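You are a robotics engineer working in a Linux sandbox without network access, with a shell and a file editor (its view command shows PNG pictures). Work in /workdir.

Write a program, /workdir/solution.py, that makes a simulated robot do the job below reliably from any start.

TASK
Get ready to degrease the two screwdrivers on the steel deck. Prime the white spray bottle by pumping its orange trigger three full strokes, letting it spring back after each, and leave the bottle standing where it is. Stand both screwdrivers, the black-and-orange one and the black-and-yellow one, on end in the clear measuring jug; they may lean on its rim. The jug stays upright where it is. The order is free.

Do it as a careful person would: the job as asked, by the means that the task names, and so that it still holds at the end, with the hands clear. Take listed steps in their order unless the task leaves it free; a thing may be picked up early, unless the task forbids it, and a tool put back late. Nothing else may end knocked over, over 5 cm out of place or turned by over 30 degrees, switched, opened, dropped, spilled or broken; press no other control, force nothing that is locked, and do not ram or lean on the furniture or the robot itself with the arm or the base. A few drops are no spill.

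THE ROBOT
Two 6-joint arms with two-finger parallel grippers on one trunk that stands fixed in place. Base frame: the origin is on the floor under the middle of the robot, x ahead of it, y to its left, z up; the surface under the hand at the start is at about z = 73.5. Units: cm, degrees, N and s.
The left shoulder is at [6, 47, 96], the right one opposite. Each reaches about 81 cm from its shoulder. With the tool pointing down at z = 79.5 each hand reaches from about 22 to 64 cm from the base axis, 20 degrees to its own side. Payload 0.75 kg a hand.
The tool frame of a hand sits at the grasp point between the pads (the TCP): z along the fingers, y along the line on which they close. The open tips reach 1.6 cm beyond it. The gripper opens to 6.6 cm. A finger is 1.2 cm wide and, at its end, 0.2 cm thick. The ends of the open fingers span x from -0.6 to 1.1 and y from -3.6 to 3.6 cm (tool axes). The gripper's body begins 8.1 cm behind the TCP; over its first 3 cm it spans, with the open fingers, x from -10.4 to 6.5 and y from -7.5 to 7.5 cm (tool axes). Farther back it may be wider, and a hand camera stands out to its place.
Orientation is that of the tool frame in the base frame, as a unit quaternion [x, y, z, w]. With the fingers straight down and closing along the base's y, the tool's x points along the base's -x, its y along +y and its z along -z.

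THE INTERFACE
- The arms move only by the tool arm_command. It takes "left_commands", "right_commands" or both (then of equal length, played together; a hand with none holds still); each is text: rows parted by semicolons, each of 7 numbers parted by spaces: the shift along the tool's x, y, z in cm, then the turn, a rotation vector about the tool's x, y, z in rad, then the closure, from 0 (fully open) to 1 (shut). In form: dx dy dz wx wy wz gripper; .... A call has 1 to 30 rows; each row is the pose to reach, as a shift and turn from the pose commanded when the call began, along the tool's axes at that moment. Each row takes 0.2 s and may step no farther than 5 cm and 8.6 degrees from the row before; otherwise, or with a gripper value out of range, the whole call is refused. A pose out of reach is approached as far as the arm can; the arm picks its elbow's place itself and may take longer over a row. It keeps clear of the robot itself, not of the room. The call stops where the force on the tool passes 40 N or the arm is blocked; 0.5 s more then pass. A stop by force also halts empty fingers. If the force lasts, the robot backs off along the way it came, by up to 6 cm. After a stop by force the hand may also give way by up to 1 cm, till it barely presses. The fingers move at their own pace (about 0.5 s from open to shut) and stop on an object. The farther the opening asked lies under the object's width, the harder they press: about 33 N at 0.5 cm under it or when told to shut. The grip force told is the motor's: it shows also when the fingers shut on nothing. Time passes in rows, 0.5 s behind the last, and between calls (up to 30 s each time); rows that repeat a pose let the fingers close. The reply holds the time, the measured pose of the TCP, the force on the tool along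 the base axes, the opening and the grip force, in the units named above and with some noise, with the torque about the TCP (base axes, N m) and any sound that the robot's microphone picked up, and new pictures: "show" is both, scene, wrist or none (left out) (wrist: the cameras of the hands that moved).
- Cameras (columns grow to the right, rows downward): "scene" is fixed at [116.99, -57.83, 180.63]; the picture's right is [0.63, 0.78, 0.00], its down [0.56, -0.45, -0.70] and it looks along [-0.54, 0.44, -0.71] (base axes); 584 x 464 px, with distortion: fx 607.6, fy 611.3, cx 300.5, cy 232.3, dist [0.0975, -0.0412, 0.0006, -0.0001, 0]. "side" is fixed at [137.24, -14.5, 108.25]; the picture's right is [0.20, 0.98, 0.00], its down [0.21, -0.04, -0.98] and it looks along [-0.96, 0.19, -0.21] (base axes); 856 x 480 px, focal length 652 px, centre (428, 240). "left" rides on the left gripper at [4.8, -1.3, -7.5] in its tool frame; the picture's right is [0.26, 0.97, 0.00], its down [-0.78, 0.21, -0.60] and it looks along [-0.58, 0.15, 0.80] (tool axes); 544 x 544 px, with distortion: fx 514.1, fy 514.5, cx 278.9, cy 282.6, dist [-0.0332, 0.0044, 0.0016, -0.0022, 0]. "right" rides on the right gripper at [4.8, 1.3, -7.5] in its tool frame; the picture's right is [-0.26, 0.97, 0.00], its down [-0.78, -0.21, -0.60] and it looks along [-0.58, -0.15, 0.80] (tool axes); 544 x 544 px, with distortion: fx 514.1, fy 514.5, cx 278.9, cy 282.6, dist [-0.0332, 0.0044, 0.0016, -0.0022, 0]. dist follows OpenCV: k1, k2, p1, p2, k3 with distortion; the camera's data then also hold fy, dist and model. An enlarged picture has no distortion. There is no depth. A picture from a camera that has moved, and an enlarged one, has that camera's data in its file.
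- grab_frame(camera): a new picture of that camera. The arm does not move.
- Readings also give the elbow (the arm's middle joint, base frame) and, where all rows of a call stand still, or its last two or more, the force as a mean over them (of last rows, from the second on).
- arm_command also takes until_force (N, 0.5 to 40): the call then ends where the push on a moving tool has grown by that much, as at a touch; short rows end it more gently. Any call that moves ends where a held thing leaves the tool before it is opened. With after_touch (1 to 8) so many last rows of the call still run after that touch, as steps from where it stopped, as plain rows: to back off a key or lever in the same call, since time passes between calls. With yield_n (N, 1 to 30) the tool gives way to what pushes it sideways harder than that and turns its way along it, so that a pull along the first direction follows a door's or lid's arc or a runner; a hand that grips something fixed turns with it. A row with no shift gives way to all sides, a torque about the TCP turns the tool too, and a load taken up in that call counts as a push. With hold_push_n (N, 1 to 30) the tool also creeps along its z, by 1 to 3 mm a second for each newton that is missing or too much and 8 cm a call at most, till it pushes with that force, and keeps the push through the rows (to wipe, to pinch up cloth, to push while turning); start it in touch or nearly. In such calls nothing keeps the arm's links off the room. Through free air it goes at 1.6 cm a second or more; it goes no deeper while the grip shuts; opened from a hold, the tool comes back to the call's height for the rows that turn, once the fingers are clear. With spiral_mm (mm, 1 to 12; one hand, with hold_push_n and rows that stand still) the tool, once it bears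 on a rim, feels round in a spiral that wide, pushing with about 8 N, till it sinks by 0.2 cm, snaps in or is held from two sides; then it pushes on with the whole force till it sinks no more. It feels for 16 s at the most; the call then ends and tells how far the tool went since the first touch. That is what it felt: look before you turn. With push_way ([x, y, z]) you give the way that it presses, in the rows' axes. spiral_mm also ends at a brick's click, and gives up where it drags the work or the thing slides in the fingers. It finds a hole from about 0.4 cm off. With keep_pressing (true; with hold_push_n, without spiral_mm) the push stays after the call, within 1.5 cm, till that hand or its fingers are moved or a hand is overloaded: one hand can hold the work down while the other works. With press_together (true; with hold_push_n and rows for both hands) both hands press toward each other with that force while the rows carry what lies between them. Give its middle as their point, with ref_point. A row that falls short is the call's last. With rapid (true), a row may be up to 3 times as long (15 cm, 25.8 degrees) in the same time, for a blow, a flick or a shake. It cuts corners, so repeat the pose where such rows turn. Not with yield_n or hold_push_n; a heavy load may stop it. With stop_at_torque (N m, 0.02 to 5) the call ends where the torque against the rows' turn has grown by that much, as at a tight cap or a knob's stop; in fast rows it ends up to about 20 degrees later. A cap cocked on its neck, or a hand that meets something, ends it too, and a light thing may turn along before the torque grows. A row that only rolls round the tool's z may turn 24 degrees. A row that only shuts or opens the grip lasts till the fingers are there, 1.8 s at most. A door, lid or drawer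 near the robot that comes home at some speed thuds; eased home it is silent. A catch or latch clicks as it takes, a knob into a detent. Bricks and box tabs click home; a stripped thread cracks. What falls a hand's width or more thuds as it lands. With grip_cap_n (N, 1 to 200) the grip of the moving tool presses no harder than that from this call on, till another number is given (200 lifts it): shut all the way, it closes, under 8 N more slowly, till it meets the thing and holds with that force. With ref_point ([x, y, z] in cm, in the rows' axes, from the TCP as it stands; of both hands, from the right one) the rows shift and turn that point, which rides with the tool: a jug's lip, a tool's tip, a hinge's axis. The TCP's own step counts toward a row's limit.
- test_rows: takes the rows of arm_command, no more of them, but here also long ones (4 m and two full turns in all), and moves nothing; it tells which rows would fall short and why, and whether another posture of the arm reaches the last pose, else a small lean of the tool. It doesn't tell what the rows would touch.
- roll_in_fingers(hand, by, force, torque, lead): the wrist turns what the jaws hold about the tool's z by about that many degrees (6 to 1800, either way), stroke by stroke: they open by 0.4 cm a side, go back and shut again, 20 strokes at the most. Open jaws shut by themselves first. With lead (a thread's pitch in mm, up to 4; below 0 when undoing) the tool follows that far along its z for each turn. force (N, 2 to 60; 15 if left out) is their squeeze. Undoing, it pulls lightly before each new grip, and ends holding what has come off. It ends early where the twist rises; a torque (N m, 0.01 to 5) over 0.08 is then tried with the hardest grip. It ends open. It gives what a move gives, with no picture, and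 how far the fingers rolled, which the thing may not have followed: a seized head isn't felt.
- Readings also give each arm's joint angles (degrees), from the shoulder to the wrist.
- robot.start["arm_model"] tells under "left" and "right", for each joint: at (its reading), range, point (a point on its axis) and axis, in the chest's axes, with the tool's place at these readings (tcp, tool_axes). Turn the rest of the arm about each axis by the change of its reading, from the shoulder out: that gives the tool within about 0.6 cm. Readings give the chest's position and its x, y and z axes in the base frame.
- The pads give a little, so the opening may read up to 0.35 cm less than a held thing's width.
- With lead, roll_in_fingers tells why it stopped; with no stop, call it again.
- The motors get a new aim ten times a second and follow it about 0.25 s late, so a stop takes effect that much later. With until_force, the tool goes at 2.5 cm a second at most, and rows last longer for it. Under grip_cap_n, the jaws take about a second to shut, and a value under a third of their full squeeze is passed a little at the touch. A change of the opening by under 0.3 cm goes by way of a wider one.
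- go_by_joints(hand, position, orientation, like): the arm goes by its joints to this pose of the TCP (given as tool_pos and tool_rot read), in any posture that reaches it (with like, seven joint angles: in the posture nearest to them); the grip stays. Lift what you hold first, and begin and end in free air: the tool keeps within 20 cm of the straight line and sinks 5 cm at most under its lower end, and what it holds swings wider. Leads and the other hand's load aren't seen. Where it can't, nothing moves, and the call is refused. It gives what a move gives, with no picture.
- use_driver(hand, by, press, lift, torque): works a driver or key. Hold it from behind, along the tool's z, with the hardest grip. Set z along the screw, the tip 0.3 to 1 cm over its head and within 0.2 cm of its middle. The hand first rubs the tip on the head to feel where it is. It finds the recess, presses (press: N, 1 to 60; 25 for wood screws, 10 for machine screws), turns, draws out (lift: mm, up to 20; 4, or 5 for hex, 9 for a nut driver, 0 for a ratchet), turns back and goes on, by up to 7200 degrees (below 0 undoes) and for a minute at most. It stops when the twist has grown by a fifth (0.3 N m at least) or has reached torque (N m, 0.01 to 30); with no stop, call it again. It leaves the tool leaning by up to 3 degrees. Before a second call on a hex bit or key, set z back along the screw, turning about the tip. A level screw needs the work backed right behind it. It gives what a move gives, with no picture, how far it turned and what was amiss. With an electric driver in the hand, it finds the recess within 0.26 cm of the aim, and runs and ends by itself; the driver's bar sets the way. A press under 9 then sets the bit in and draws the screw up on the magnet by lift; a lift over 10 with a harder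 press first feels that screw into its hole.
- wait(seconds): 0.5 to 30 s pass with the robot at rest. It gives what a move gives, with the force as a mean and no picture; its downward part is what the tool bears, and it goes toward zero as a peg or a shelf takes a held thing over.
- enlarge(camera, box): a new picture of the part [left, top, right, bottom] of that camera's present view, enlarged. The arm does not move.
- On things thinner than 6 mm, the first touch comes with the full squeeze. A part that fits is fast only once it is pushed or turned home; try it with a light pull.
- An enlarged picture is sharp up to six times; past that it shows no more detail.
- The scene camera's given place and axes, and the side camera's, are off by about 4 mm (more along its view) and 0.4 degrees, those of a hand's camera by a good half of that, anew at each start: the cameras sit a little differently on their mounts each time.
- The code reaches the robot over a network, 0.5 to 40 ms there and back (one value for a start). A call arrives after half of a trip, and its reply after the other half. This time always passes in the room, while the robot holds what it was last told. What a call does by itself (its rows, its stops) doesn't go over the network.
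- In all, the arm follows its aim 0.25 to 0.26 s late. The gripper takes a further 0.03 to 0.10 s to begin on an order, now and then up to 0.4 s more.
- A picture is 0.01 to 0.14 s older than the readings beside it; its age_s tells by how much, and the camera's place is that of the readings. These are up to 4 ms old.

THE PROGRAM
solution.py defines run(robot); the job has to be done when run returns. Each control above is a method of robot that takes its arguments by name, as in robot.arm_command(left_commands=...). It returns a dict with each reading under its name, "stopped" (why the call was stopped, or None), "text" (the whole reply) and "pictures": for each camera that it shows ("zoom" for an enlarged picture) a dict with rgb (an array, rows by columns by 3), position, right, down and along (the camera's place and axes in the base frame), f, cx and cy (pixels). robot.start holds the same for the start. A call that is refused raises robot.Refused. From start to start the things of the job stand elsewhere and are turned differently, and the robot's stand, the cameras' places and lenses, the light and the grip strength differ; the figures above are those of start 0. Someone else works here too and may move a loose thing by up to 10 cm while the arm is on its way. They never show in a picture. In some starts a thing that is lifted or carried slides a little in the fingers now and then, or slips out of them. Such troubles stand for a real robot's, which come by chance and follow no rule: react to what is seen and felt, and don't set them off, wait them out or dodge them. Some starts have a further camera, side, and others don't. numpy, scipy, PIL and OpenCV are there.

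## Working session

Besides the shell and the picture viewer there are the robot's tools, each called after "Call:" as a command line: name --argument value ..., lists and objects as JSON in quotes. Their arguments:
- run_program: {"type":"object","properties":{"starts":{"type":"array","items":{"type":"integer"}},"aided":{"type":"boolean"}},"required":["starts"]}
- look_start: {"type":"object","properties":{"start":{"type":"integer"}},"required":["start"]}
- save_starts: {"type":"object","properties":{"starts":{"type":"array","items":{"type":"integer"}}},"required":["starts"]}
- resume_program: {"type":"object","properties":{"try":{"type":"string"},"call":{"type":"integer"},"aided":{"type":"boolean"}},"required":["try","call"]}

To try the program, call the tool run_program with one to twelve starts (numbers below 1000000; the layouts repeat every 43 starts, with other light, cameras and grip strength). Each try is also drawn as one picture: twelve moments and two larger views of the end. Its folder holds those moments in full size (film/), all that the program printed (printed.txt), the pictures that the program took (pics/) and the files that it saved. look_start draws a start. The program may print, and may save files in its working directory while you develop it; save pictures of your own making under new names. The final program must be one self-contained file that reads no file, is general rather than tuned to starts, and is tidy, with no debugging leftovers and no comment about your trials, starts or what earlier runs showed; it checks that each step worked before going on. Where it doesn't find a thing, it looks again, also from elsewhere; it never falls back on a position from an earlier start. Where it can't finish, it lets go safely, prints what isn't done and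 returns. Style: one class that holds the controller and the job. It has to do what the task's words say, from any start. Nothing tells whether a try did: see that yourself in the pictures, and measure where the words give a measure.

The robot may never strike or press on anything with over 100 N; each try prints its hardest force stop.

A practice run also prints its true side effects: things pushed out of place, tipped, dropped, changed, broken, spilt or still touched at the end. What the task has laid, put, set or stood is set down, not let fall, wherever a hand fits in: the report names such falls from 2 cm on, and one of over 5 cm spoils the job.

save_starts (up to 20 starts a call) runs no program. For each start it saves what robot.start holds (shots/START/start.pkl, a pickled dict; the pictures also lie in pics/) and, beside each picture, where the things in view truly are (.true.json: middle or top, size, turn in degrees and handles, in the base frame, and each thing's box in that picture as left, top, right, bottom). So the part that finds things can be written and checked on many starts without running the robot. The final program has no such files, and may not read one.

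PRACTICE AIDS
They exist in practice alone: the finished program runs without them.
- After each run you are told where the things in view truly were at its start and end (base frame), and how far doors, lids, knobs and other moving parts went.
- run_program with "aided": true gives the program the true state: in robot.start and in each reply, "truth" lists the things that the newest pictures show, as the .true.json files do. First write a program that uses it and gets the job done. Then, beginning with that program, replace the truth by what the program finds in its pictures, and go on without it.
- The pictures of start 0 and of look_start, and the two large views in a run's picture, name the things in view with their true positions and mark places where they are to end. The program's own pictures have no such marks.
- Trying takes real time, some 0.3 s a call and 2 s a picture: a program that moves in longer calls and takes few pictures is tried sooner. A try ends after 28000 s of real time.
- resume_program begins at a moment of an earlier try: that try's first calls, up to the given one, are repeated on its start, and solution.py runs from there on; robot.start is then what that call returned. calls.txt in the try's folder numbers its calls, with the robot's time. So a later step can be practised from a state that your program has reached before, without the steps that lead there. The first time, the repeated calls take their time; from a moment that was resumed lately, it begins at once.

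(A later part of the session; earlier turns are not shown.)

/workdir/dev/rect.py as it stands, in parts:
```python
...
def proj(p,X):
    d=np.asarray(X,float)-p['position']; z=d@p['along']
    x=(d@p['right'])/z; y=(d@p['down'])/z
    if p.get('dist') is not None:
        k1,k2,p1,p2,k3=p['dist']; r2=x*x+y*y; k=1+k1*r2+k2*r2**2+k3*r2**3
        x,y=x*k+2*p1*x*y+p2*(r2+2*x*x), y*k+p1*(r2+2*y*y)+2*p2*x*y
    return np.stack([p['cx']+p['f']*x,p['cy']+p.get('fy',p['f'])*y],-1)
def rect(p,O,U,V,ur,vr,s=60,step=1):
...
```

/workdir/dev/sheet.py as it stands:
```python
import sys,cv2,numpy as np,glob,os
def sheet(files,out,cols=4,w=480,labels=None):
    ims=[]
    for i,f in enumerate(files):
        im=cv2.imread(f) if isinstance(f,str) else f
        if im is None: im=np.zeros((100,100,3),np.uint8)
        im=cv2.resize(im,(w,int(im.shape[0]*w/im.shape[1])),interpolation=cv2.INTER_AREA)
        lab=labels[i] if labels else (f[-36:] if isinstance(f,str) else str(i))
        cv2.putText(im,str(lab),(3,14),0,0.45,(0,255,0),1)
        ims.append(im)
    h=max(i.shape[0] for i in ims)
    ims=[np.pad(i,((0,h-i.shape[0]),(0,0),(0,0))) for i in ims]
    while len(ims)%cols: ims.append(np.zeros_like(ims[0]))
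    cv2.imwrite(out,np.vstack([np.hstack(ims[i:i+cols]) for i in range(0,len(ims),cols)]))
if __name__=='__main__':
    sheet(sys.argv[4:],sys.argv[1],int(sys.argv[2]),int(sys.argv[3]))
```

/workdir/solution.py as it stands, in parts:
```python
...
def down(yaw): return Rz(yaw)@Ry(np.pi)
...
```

Call:
run_program --starts '[12]' --aided true

```text
start 12: the program ran to its end; ended at 67 s after 38 calls; force stops 0; side effects: none; picture: runs/005_start12/film.png
truly, at the start (base frame, cm): spray bottle trigger middle [51.5, 12.1, 96.0], turned to -0.0 degrees (shut 0.0, open 20.0); cross screwdriver middle [52.2, -44.7, 75.0], turned 91.0 degrees; flat screwdriver middle [36.5, -26.8, 75.0], turned -73.0 degrees; tape measure middle [41.5, -49.1, 76.8], turned 90.0 degrees; measuring jug middle [55.9, -7.9, 80.7], turned -141.0 degrees
truly, at the end (base frame, cm): spray bottle trigger middle [51.5, 12.1, 96.0], turned to -0.0 degrees (shut 0.0, open 20.0); cross screwdriver middle [52.2, -44.7, 75.0], turned 91.0 degrees; flat screwdriver middle [36.5, -26.8, 75.0], turned -73.0 degrees; measuring jug middle [55.9, -7.9, 80.7], turned -141.0 degrees; spray bottle middle [51.5, 15.7, 87.0], turned 90.0 degrees; tape measure middle [41.5, -49.1, 76.8], turned 90.0 degrees
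truly, parts that move: spray bottle trigger turns from 0 (shut) to 20 (open) degrees: -0 at the start, -0 to -0 on the way, -0 at the end
2 0.1 F [2.7, 1.3, 6.2]
 t 40.5 pos [ 34.6  -21.18  91.87] lag [-0.1  -0.18 -1.13] [-1.06  1.07  0.09] q [ 42.  11. 103.   0.  67. 115.] open 6.62 0.1 F [0.4, 0.2, -9.4]
  to q [ 61.7   32.11  77.18 -19.93  91.62 137.84]
flat18 t 42.2 pos [ 32.35 -12.86  90.97] lag [ 0.17 -0.11  0.17] [ 0.23 -0.5   0.01] q [ 62.  32.  78. -20.  91. 138.] open 6.62 0.1 F [-7.7, -17.0, -1.8]
flat10 t 43.8 pos [ 33.36 -16.06  84.34] lag [0.06 0.36 0.56] [ 0.46 -0.8   0.01] q [ 59.  33.  89. -22.  78. 140.] open 6.62 0.0 F [1.0, 3.2, 5.8]
flat5 t 44.9 pos [ 34.18 -18.09  80.35] lag [0.25 0.39 0.52] [ 0.46 -0.66 -0.12] q [ 56.  36.  94. -23.  71. 141.] open 6.62 0.1 F [0.6, 3.7, 4.7]
 t 46.9 pos [ 32.32 -12.96  89.46] lag [ 0.14 -0.21 -1.34] [-1.92  0.51 -0.08] q [ 62.  34.  77. -20.  92. 138.] open 6.62 0.1 F [2.2, 0.7, -7.6]
 t 48.4 pos [ 32.19 -12.76  99.26] lag [ 0.01 -0.01 -1.54] [-1.88  0.76 -0.14] q [ 62.  30.  65. -21. 107. 132.] open 6.62 0.1 F [0.2, -1.0, -7.8]
  to q [ 19.44   3.88 106.71  -0.    69.41  19.44]
f0 t 51.8 pos [ 40.04 -34.82  94.43] lag [ 0.04  0.18 -0.57] [-0.23  1.03  0.23] q [ 20.   5. 106.   0.  70.  19.] open 6.62 0.1 F [14.9, 5.6, 1.4]
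f t 53.5 pos [ 40.05 -34.83  94.42] lag [ 0.05  0.17 -0.58] [-0.23  0.92  0.23] q [ 20.   5. 106.   0.  70.  19.] open 4.98 0.0 F [13.8, 4.8, 0.1]
f t 55.3 pos [ 40.06 -34.85  94.42] lag [ 0.06  0.15 -0.58] [-0.23  0.8   0.23] q [ 20.   5. 106.   0.  69.  19.] open 3.28 0.0 F [14.9, 4.6, 0.5]
f t 57.0 pos [ 40.06 -34.89  94.44] lag [ 0.06  0.11 -0.56] [-0.23  0.8   0.34] q [ 20.   5. 106.   0.  70.  19.] open 1.7 0.0 F [6.4, 4.3, -3.2]
f t 58.8 pos [ 40.05 -34.88  94.46] lag [ 0.05  0.12 -0.54] [-0.11  0.8  -0.  ] q [ 20.   5. 106.   0.  70.  19.] open 0.0 24.7 F [4.6, 2.5, -4.9]
f t 61.1 pos [ 40.05 -34.88  94.47] lag [ 0.05  0.12 -0.53] [-0.11  0.8  -0.  ] q [ 20.   5. 106.   0.  70.  19.] open 6.61 0.1 F [1.1, 0.3, 0.9]
  to q [ 32.31   1.99  97.66   4.42  63.68 -14.91]
jug t 63.3 pos [ 40.89 -23.35 100.36] lag [-0.13 -0.13 -1.3 ] [-1.28  1.57 -0.22] q [ 32.   3.  98.   4.  64. -15.] open 6.61 0.0 F [1.9, 0.9, -5.8]
  to q [ 26.76 -10.08 131.66  23.54  27.53 -37.06]
jug t 64.7 pos [ 37.25 -26.98  93.95] lag [ 0.02  0.15 -0.43] [-0.29  1.05  0.29] q [ 27.  -9. 131.  24.  28. -37.] open 6.61 0.1 F [12.0, 6.9, -1.7]
  to q [ 64.1   -1.56 122.18 -38.75  41.21  72.55]
jug t 66.6 pos [ 30.37 -16.01  94.55] lag [ 0.07 -0.19  0.17] [ 0.21 -0.41 -0.17] q [ 64.  -2. 123. -39.  41.  73.] open 6.61 0.1 F [-3.8, -12.1, -0.9]
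```

```bash
cd /workdir; python3 - <<'E'
import sys,glob; sys.path.insert(0,'dev')
from xbase import *
from rect import *
from sheet import *
L=pickle.load(open('runs/005_start12/log.pkl','rb'))
ims=[];W=[]
for tag,r,cmd in L:
    if 'right_tool_pos' in r: P=np.array(r['right_tool_pos']); R=Rot.from_quat(r['right_tool_rot']).as_matrix()
    if 'zoom' in r.get('pictures',{}):
        p=dict(r['pictures']['zoom']); p['rgb']=(255*(p['rgb']/255)**0.45).astype(np.uint8)
        side=abs(R[:,1]@p['along'])>0.7
        U=R[:,0] if side else R[:,1]
        big=len(ims)<2
        ims.append(rect(p,P,U,-R[:,2],(-15,12) if big else (-7,7),(-3,30) if big else (-3,11),27 if big else 36,2 if big else 1))
    if 'right' in r.get('pictures',{}): W.append((tag,r['pictures']['right']['rgb'][...,::-1]))
a=np.hstack(ims[:2]); b=np.hstack(ims[2:]); w=max(a.shape[1],b.shape[1])
cv2.imwrite('v/s1.png',np.vstack([np.pad(i,((0,0),(0,w-i.shape[1]),(0,0))) for i in (a,b)]))
sheet([w for _,w in W],'v/s2.png',7,270,[t for t,_ in W])
E
```

```text
(no output)
```

View /workdir/v/s1.png

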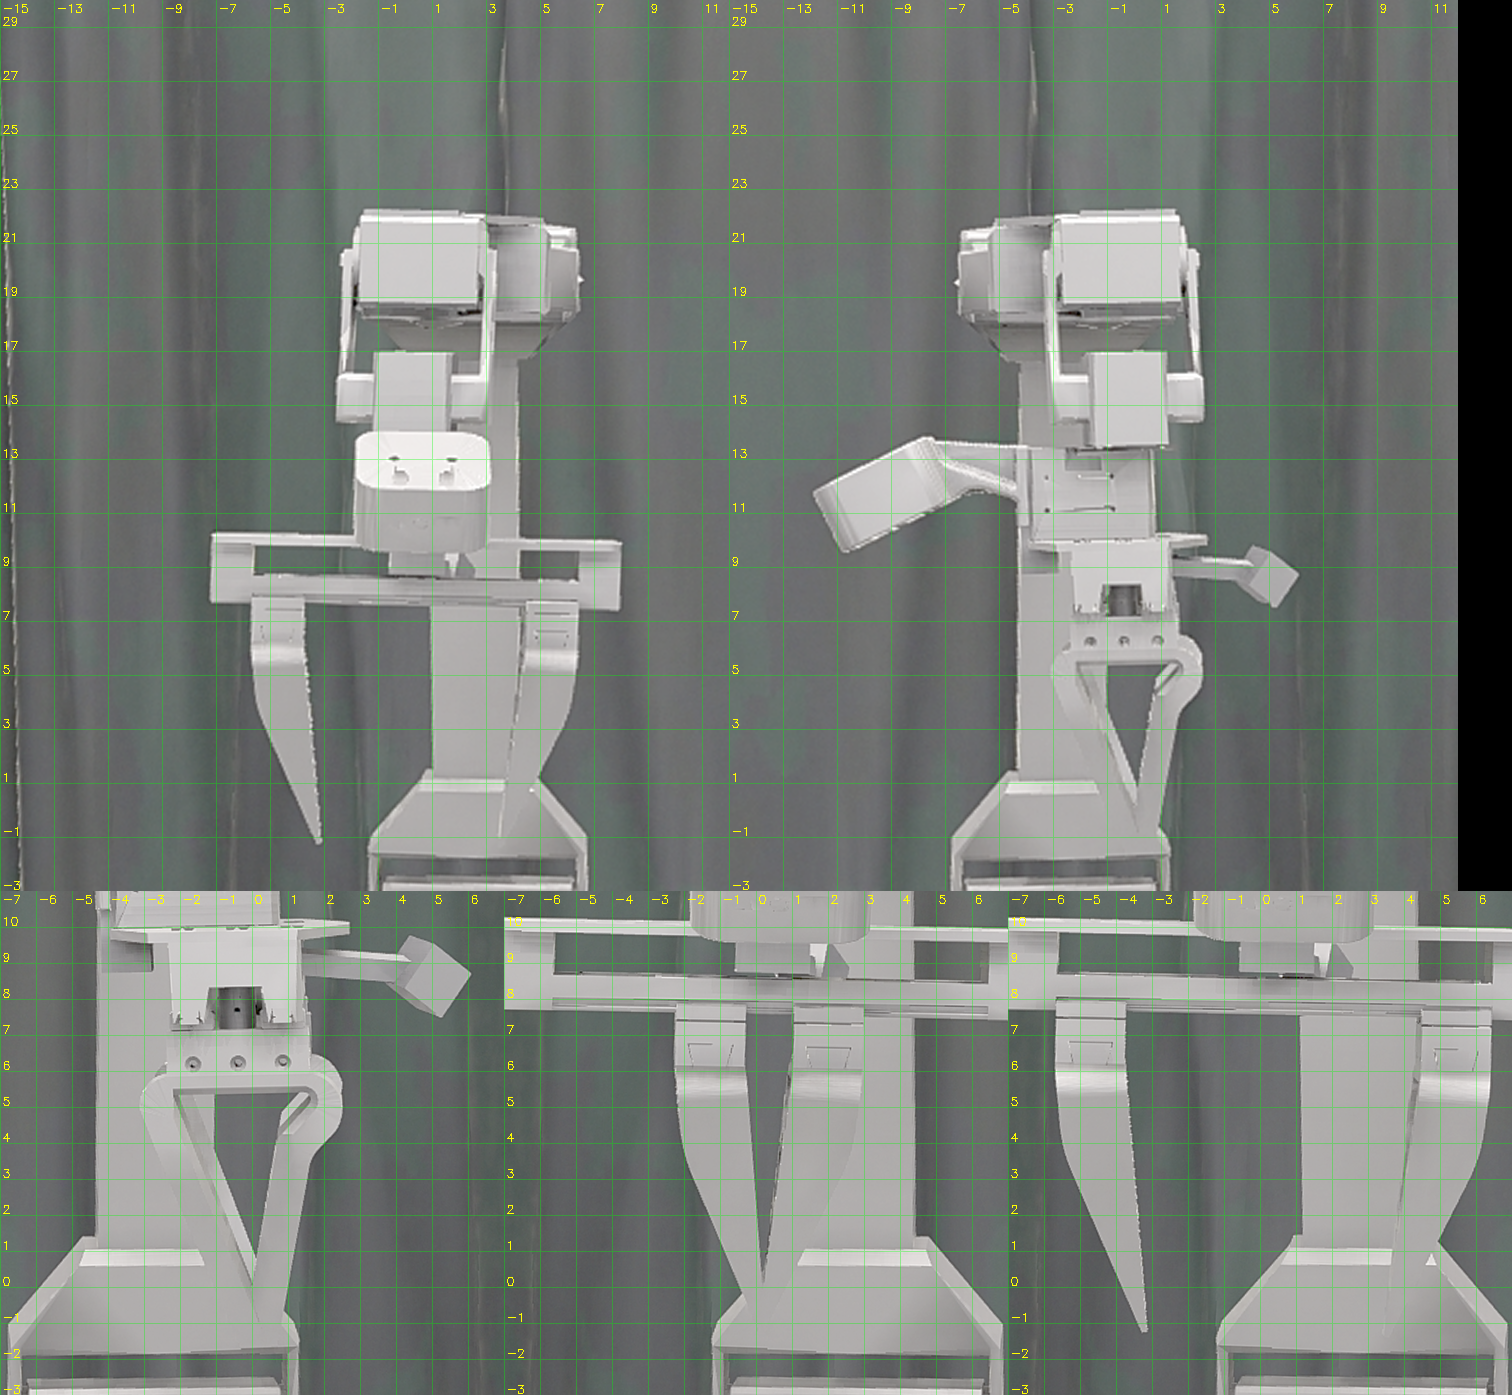

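View /workdir/v/s2.png

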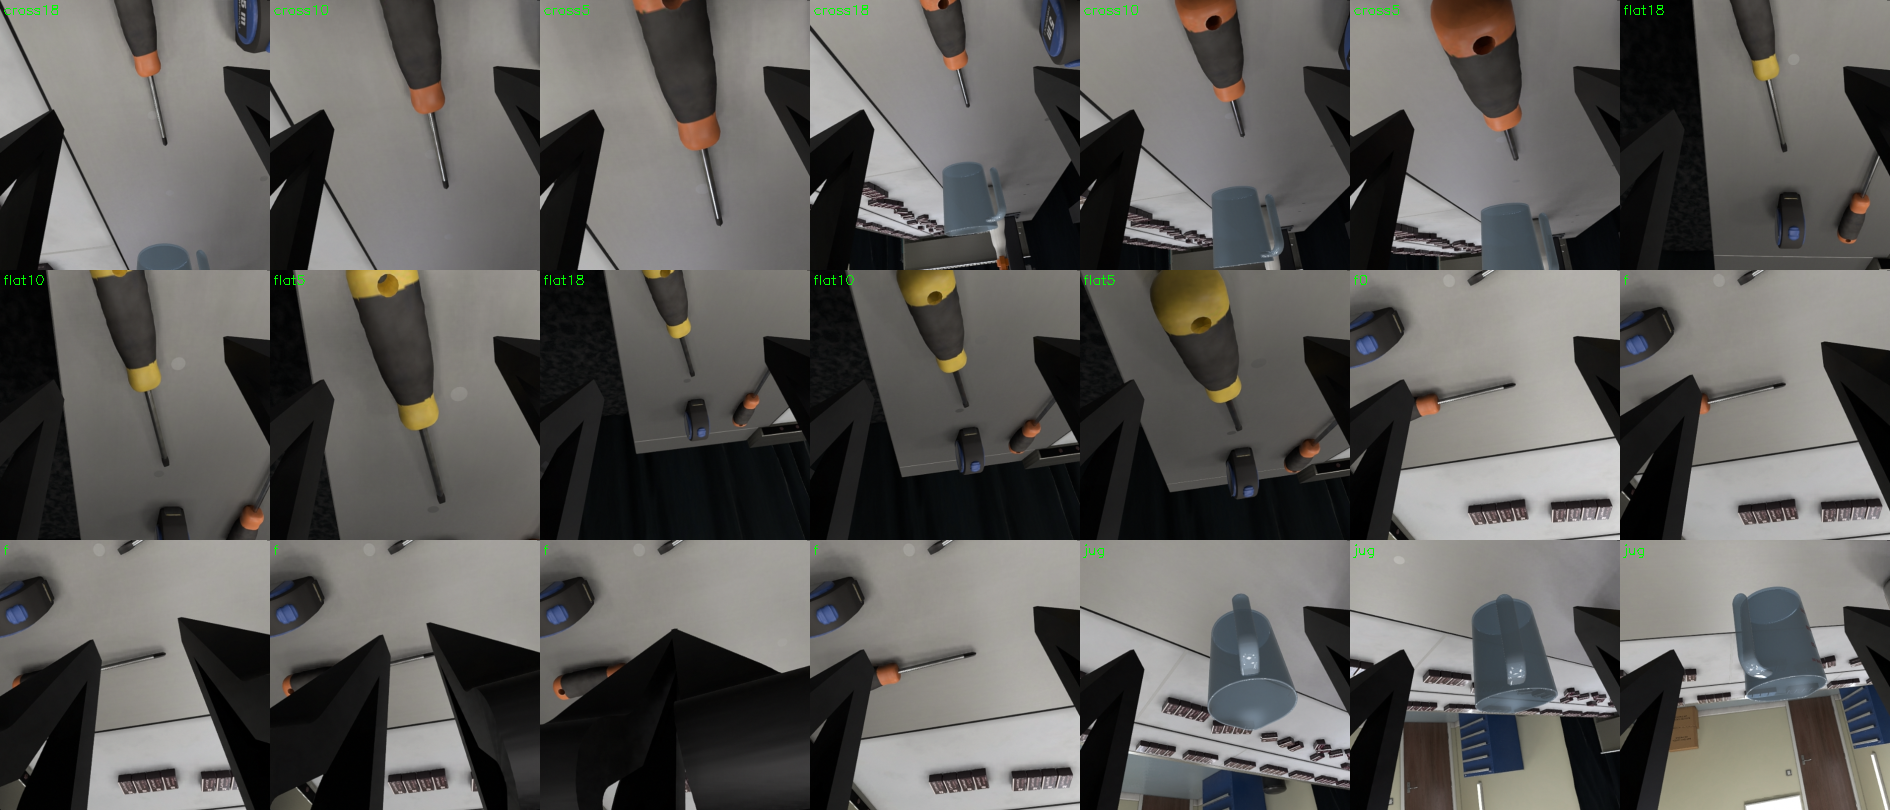

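```bash
mkdir -p /workdir/src; cd /workdir; cat > src/a_head.py <<'E'
"""Prime the spray bottle and stand both screwdrivers in the measuring jug.

Lengths are in cm and angles in radians. A pose is a 4 x 4 matrix in the base frame.
"""
import itertools

import cv2
import numpy as np
from scipy.ndimage import map_coordinates
from scipy.spatial.transform import Rotation

DECK = 73.5
X, Y, Z = np.eye(3)
rad = np.radians


# ---------------------------------------------------------------- poses

def pose(position=(0, 0, 0), turn=(0, 0, 0)):
    """A pose from a position and a rotation vector."""
    result = np.eye(4)
    result[:3, :3] = cv2.Rodrigues(np.asarray(turn, float))[0]
    result[:3, 3] = position
    return result


def turned(axis, angle):
    return pose(turn=np.asarray(axis) * angle)


def shifted(frame, shift):
    """The pose moved along the base axes."""
    result = frame.copy()
    result[:3, 3] += shift
    return result


def place(frame, points):
    return np.asarray(points, float) @ frame[:3, :3].T + frame[:3, 3]


def inverse(frame):
    result = np.eye(4)
    result[:3, :3] = frame[:3, :3].T
    result[:3, 3] = -frame[:3, :3].T @ frame[:3, 3]
    return result


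def turn_of(frame):
    return Rotation.from_matrix(frame[:3, :3]).as_rotvec()


def heading(vector):
    return np.arctan2(vector[1], vector[0])


def wrap(angle):
    return (angle + np.pi) % (2 * np.pi) - np.pi


def gap(first, second):
    """The distance and the angle between two poses."""
    step = inverse(first) @ second
    return np.linalg.norm(step[:3, 3]), np.linalg.norm(turn_of(step))


E
cat > src/b_shapes.py <<'E'
# ---------------------------------------------------------------- shapes
# A shape is a list of convex parts, each a colour and its corner points. A colour of None only hides.

def lathe(profile, along=Z, squash=1.0, sides=32):
    """Rings of (station, radius) about an axis."""
    across = np.roll(along, 1), np.roll(along, 2)
    angle = np.arange(sides) * 2 * np.pi / sides
    ring = np.outer(np.cos(angle), across[0]) + squash * np.outer(np.sin(angle), across[1])
    return np.vstack([station * along + radius * ring for station, radius in profile])


def slab(outline, half):
    """An outline in x and z, drawn out to both sides in y."""
    return np.array([(x, y, z) for x, z in outline for y in (-half, half)], float)


def driver_shape(colour, reach):
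    """The origin is the middle of the handle and x points to the tip, which lies at reach."""
    return [(colour, lathe([(-4.6, 0.6), (-4.3, 1.15), (-3.8, 1.5), (-3.2, 1.64)], X)),
            ('dark', lathe([(-3.2, 1.64), (-1.5, 1.7), (0.4, 1.64), (1.9, 1.5), (3.3, 1.27)], X)),
            (colour, lathe([(3.3, 1.27), (4.9, 1.34), (5.4, 1.24), (5.8, 0.75)], X)),
            ('steel', lathe([(5.8, 0.29), (reach - 1.6, 0.29)], X, sides=12)),
            ('dark', lathe([(reach - 1.6, 0.29), (reach - 0.4, 0.29), (reach, 0.1)], X, sides=12))]


REACH = {'orange screwdriver': 15.8, 'yellow screwdriver': 16.8}
DRIVERS = tuple(REACH)
JUG_HEIGHT, JUG_RIM, JUG_FOOT, JUG_FLOOR = 14.5, 5.95, 4.8, 0.4
SHAPES = {
    'orange screwdriver': driver_shape('orange', REACH['orange screwdriver']),
    'yellow screwdriver': driver_shape('yellow', REACH['yellow screwdriver']),
    # The origin is the middle of the foot and x points to the handle.
    'jug': [('pale blue', lathe([(0, JUG_FOOT), (JUG_HEIGHT, JUG_RIM)], sides=48)),
            ('pale blue', slab([(-7.2, 14.5), (-5.0, 14.5), (-5.0, 11.0)], 0.5)),
            ('pale blue', slab([(5.8, 13.6), (9.0, 13.6), (9.9, 12.6), (5.8, 12.6)], 0.95)),
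            ('pale blue', slab([(9.0, 12.6), (10.0, 12.6), (10.0, 3.4), (9.0, 3.4)], 0.95))],
    # The origin is the middle of the foot and x points from the nozzle to the back of the head.
    'bottle': [('label', lathe([(0, 5.1), (0.8, 5.5), (9.7, 5.5)], squash=0.53)),
               ('white', np.vstack([lathe([(9.7, 5.5), (11.5, 5.2)], squash=0.53), lathe([(18.2, 1.45)])])),
               ('white', lathe([(18.2, 1.4), (20.8, 1.35)])),
               ('orange', lathe([(20.8, 1.62), (22.8, 1.62)])),
               ('orange', lathe([(22.8, 1.08), (23.8, 1.08)])),
               ('orange', slab([(-4.65, 22.0), (-3.95, 22.0), (-3.85, 20.1), (-4.35, 20.1)], 0.55)),
               ('orange', slab([(-4.65, 22.0), (-3.95, 22.0), (-3.2, 24.5), (-4.05, 24.7)], 0.55)),
               ('orange', slab([(-5.8, 25.25), (-4.5, 25.25), (-4.5, 26.75), (-5.8, 26.75)], 0.75)),
               ('white', slab([(-4.4, 24.9), (-1.1, 24.0), (1.7, 23.9), (3.5, 25.0), (3.1, 26.2), (2.3, 26.9),
                               (-4.2, 27.0)], 1.2)),
               ('white', slab([(1.7, 23.9), (3.3, 22.7), (3.9, 23.5), (3.5, 25.0)], 1.2))],
    'tape measure': [('dark', slab([(-3.5, 0), (3.5, 0), (3.5, 3.4), (2.4, 5.8), (0, 6.7), (-2.4, 5.8),
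                                    (-3.5, 3.4)], 1.55)),
                     ('deep blue', lathe([(1.55, 2.4), (1.6, 2.4)], Y) + 3.3 * Z),
                     ('deep blue', lathe([(-1.55, 2.4), (-1.6, 2.4)], Y) + 3.3 * Z)]}


def resting(name, x, y, yaw):
    """The pose of a thing that rests on the deck. A screwdriver lies with its tip a little down."""
    frame = pose((x, y, DECK), (0, 0, yaw))
    return frame @ pose((0, 0, 1.52), (0, rad(2.5), 0)) if name in DRIVERS else frame


E
cat > dev/vis0.py <<'E'
import sys,pickle,glob,json,os
exec(open('/workdir/src/a_head.py').read()); exec(open('/workdir/src/b_shapes.py').read())
np.set_printoptions(precision=2,suppress=True,linewidth=200)
sys.path.insert(0,'/workdir/dev')
from sheet import sheet
def truth_poses(things):
    out={}
    for t in things:
        n=t['name']
        if n.endswith('screwdriver'):
            nm={'cross':DRIVERS[0],'flat':DRIVERS[1]}[n.split()[0]]; y=rad(t['yaw']); off=(REACH[nm]-4.6)/2
            out[nm]=resting(nm,t['centre'][0]-off*np.cos(y),t['centre'][1]-off*np.sin(y),y)
        if n=='measuring jug':
            y=rad(t['yaw']); out['jug']=resting('jug',t['centre'][0]-1.45*np.cos(y),t['centre'][1]-1.45*np.sin(y),y)
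        if n=='spray bottle trigger':
            y=heading(t['axis'])+np.pi/2; out['bottle']=resting('bottle',t['pivot'][0]+3.2*np.cos(y),t['pivot'][1]+3.2*np.sin(y),y)
        if n=='tape measure': out[n]=resting(n,*t['centre'][:2],rad(t['yaw']))
    return out
E
python3 - <<'E'
exec(open('dev/vis0.py').read())
from rect import proj
def ov(p,T):
    im=p['rgb'][...,::-1].copy()
    for n,F in T.items():
        for c,v in SHAPES[n]:
            W=place(F,v)
            if ((W-p['position'])@p['along']).min()<2: continue
            q=proj({**p,'dist':None},W)
            if np.abs(q).max()>5000: continue
            cv2.polylines(im,[cv2.convexHull((q*16).astype(np.int32))],True,(0,255,0),1,cv2.LINE_AA,4)
    return im
ims=[];labs=[]
for run,h in [('004_start12','left'),('005_start12','right')]:
    L=pickle.load(open(f'runs/{run}/log.pkl','rb')); T=truth_poses(pickle.load(open('runs/003_start12/zooms.pkl','rb'))[1].values())
    for tag,r,_ in L:
        if h in r.get('pictures',{}) and tag not in('f','shut','half','cross10','flat10'): ims.append(ov(r['pictures'][h],T)); labs.append(tag)
sheet(ims,'v/s1.png',6,310,labs)
E
```

```text
(no output)
```

View /workdir/v/s1.png

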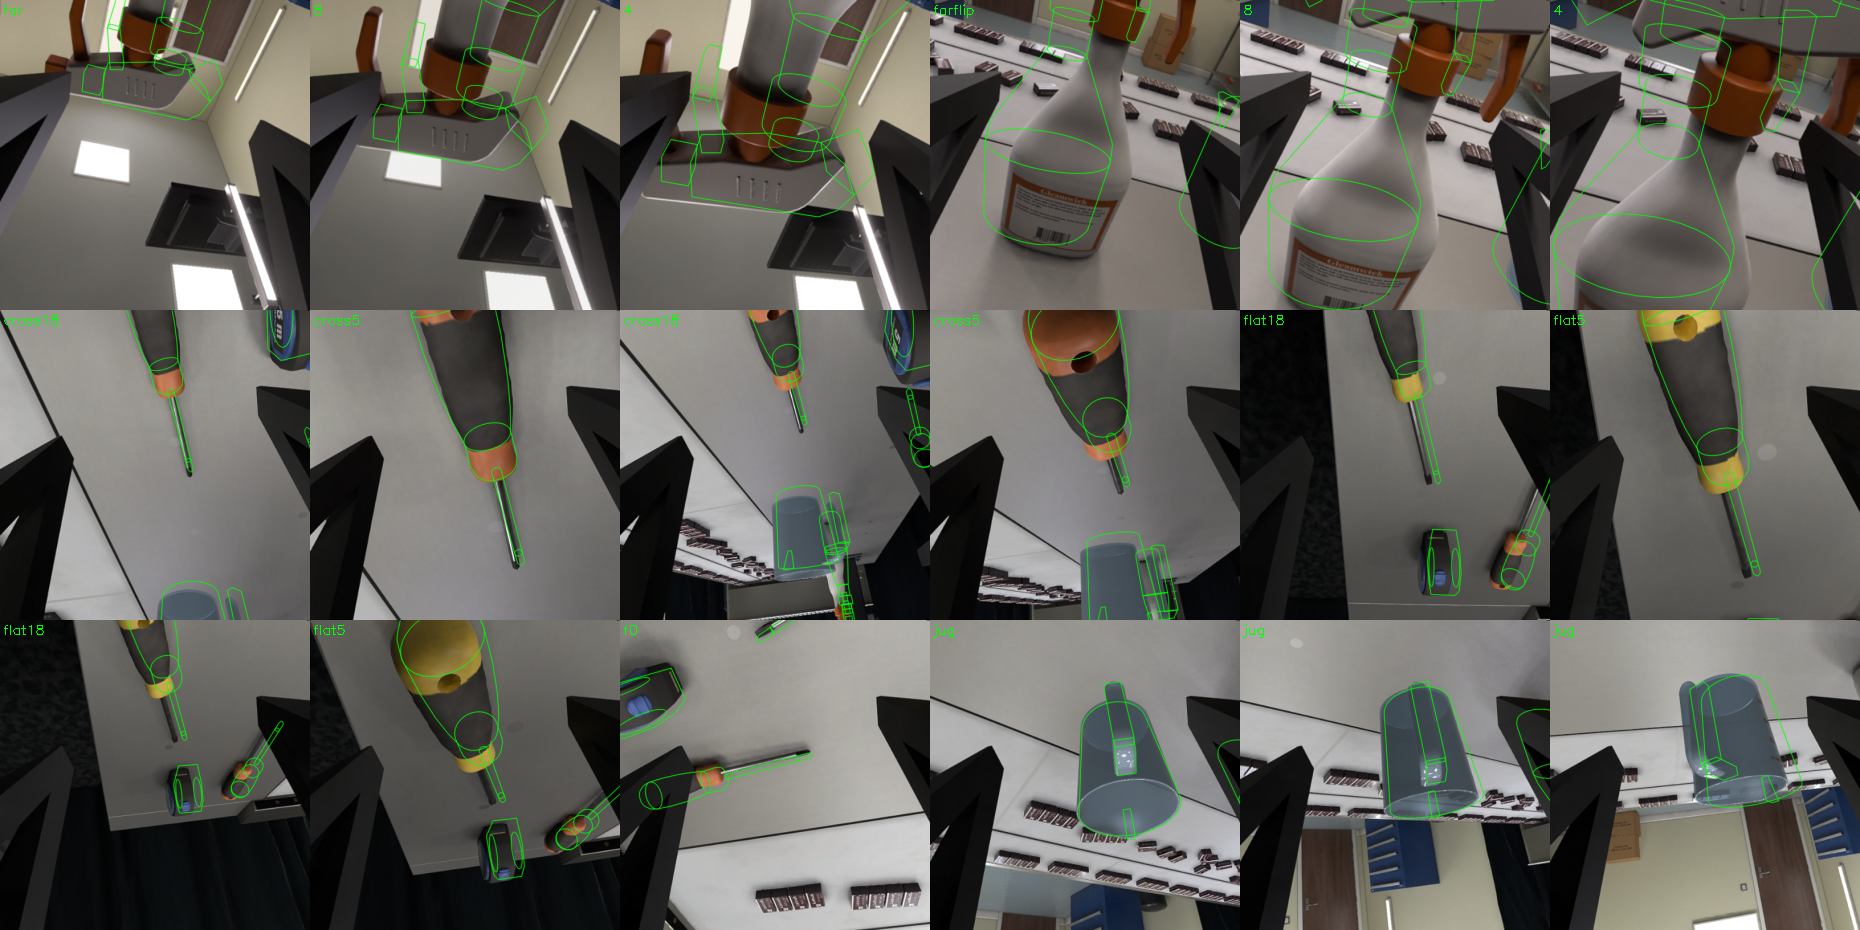

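```bash
cd /workdir; python3 - <<'E'
exec(open('dev/vis0.py').read())
from rect import proj
from collections import defaultdict
S=defaultdict(list)
pts={'o_collar':(DRIVERS[0],(4.5,0,0)),'o_grip':(DRIVERS[0],(0,0,0)),'y_collar':(DRIVERS[1],(4.5,0,0)),'y_grip':(DRIVERS[1],(0,0,0)),'jug':('jug',(0,0,9)),'jugfoot':('jug',(0,0,1)),'jughandle':('jug',(9.5,0,10)),'b_collar':('bottle',(0,0,21.8)),'b_shoulder':('bottle',(0,0,13)),'b_head':('bottle',(0,0,26)),'tape':('tape measure',(0,0,3.5)),'deck':('jug',(0,0,0))}
for s in range(33):
    if s==6: continue
    d=pickle.load(open(f'shots/{s}/start.pkl','rb'))
    T=truth_poses(sum([json.load(open(f))['things'] for f in glob.glob(f'shots/{s}/pics/*.true.json')],[]))
    for cam in ['scene','side','right']:
        p=d['pictures'][cam]; rgb=p['rgb'].astype(float); H,W=rgb.shape[:2]
        G=np.array([(x,y,DECK) for x in np.arange(32,62,1.) for y in np.arange(-55,40,1.)]); G=G[(G-p['position'])@p['along']>5]
        u=proj({**p,'dist':None},G).astype(int); u=u[(u[:,0]>=0)&(u[:,0]<W)&(u[:,1]>=0)&(u[:,1]<H)]
        c=rgb[u[:,1],u[:,0]]; c=c[c.mean(1)>0.6*np.percentile(c.mean(1),75)]
        lev=np.median(c.mean(1)); g=np.median(c/c.mean(1,keepdims=True),0); rgb=rgb/g
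        S['lev'].append([lev,g[0]/g[2],g[1]])
        c=c/g; w=(c[:,0]-c[:,2])/(c[:,0]+c[:,2]+12); S['deck5'].append([np.percentile(w,15),np.percentile(w,90),0])
        for k,(n,x) in pts.items():
            if k=='deck' or n not in T: continue
            Xw=place(T[n],x)
            if (Xw-p['position'])@p['along']<5: continue
            u=proj(p,Xw).astype(int)
            if not(8<u[0]<W-8 and 8<u[1]<H-8): continue
            w=cv2.blur(rgb[u[1]-7:u[1]+8,u[0]-7:u[0]+8],(3,3)).reshape(-1,3); warm=(w[:,0]-w[:,2])/(w[:,0]+w[:,2]+12)
            i=np.argmax(warm) if 'collar' in k else np.argmin(w.mean(1)) if 'grip' in k else np.argmin(warm) if k in('jughandle','tape') else np.argmax(w.mean(1)) if k=='b_head' else 112
            r,gg,b=w[i]; S[k].append([warm[i],(r-gg)/(r-b+1e-3),w[i].mean()/lev])
for k,v in S.items():
    v=np.array(v); print(f'{k:11s}',len(v),*[np.percentile(v[:,j],[0,5,25,50,95,100]) for j in range(3)])
E
```

```text
lev         96 [ 83.    95.42 110.42 119.   153.29 171.  ] [0.96 1.01 1.07 1.12 1.23 1.27] [0.99 0.99 1.   1.   1.02 1.04]
deck5       96 [-0.14 -0.09 -0.03 -0.02 -0.   -0.  ] [0.   0.01 0.01 0.01 0.02 0.06] [0. 0. 0. 0. 0. 0.]
o_collar    94 [-0.01  0.01  0.4   0.44  0.51  0.57] [-0.71  0.5   0.65  0.65  0.72  1.01] [0.04 0.23 0.58 0.78 1.01 1.21]
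o_grip      96 [-0.01  0.    0.03  0.05  0.2   0.72] [-10.47   0.29   0.48   0.59   1.94   5.94] [0.03 0.11 0.19 0.25 0.42 0.95]
y_collar    71 [-0.09  0.08  0.39  0.42  0.5   0.68] [0.2  0.21 0.22 0.23 0.55 0.89] [0.08 0.19 0.67 0.85 1.24 1.26]
y_grip      69 [-0.15 -0.13  0.04  0.05  0.21  0.53] [0.1  0.24 0.39 0.52 0.82 0.98] [0.01 0.07 0.16 0.22 0.85 1.16]
jug         76 [-0.15 -0.15 -0.14 -0.13 -0.09  0.02] [0.35 0.46 0.49 0.5  0.56 1.15] [0.14 0.59 0.93 1.04 1.3  1.51]
jugfoot     81 [-0.17 -0.16 -0.15 -0.14  0.01  0.05] [-0.36  0.4   0.49  0.5   0.55  0.73] [0.03 0.15 0.77 0.95 1.18 1.42]
jughandle   75 [-0.21 -0.16 -0.15 -0.13 -0.11 -0.01] [-0.27  0.45  0.48  0.5   0.55  0.97] [0.03 0.22 0.79 0.94 1.3  1.45]
b_collar    64 [0.45 0.58 0.68 0.73 0.84 0.86] [0.56 0.58 0.59 0.6  0.65 0.66] [0.28 0.31 0.4  0.53 0.79 0.96]
b_shoulder  64 [-0.06 -0.04 -0.02 -0.02  0.01  0.02] [-1.   -0.07  0.32  0.4   0.8   4.1 ] [0.57 0.86 1.53 1.75 1.98 2.18]
b_head      64 [-0.1  -0.06 -0.04 -0.03 -0.01  0.01] [-0.03  0.01  0.23  0.35  0.6   0.82] [1.63 1.67 1.94 2.07 2.31 2.45]
tape        79 [-0.42 -0.41 -0.39 -0.38 -0.02  0.02] [-0.32  0.18  0.27  0.27  0.29  1.45] [0.13 0.22 0.53 0.62 0.74 1.  ]
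```

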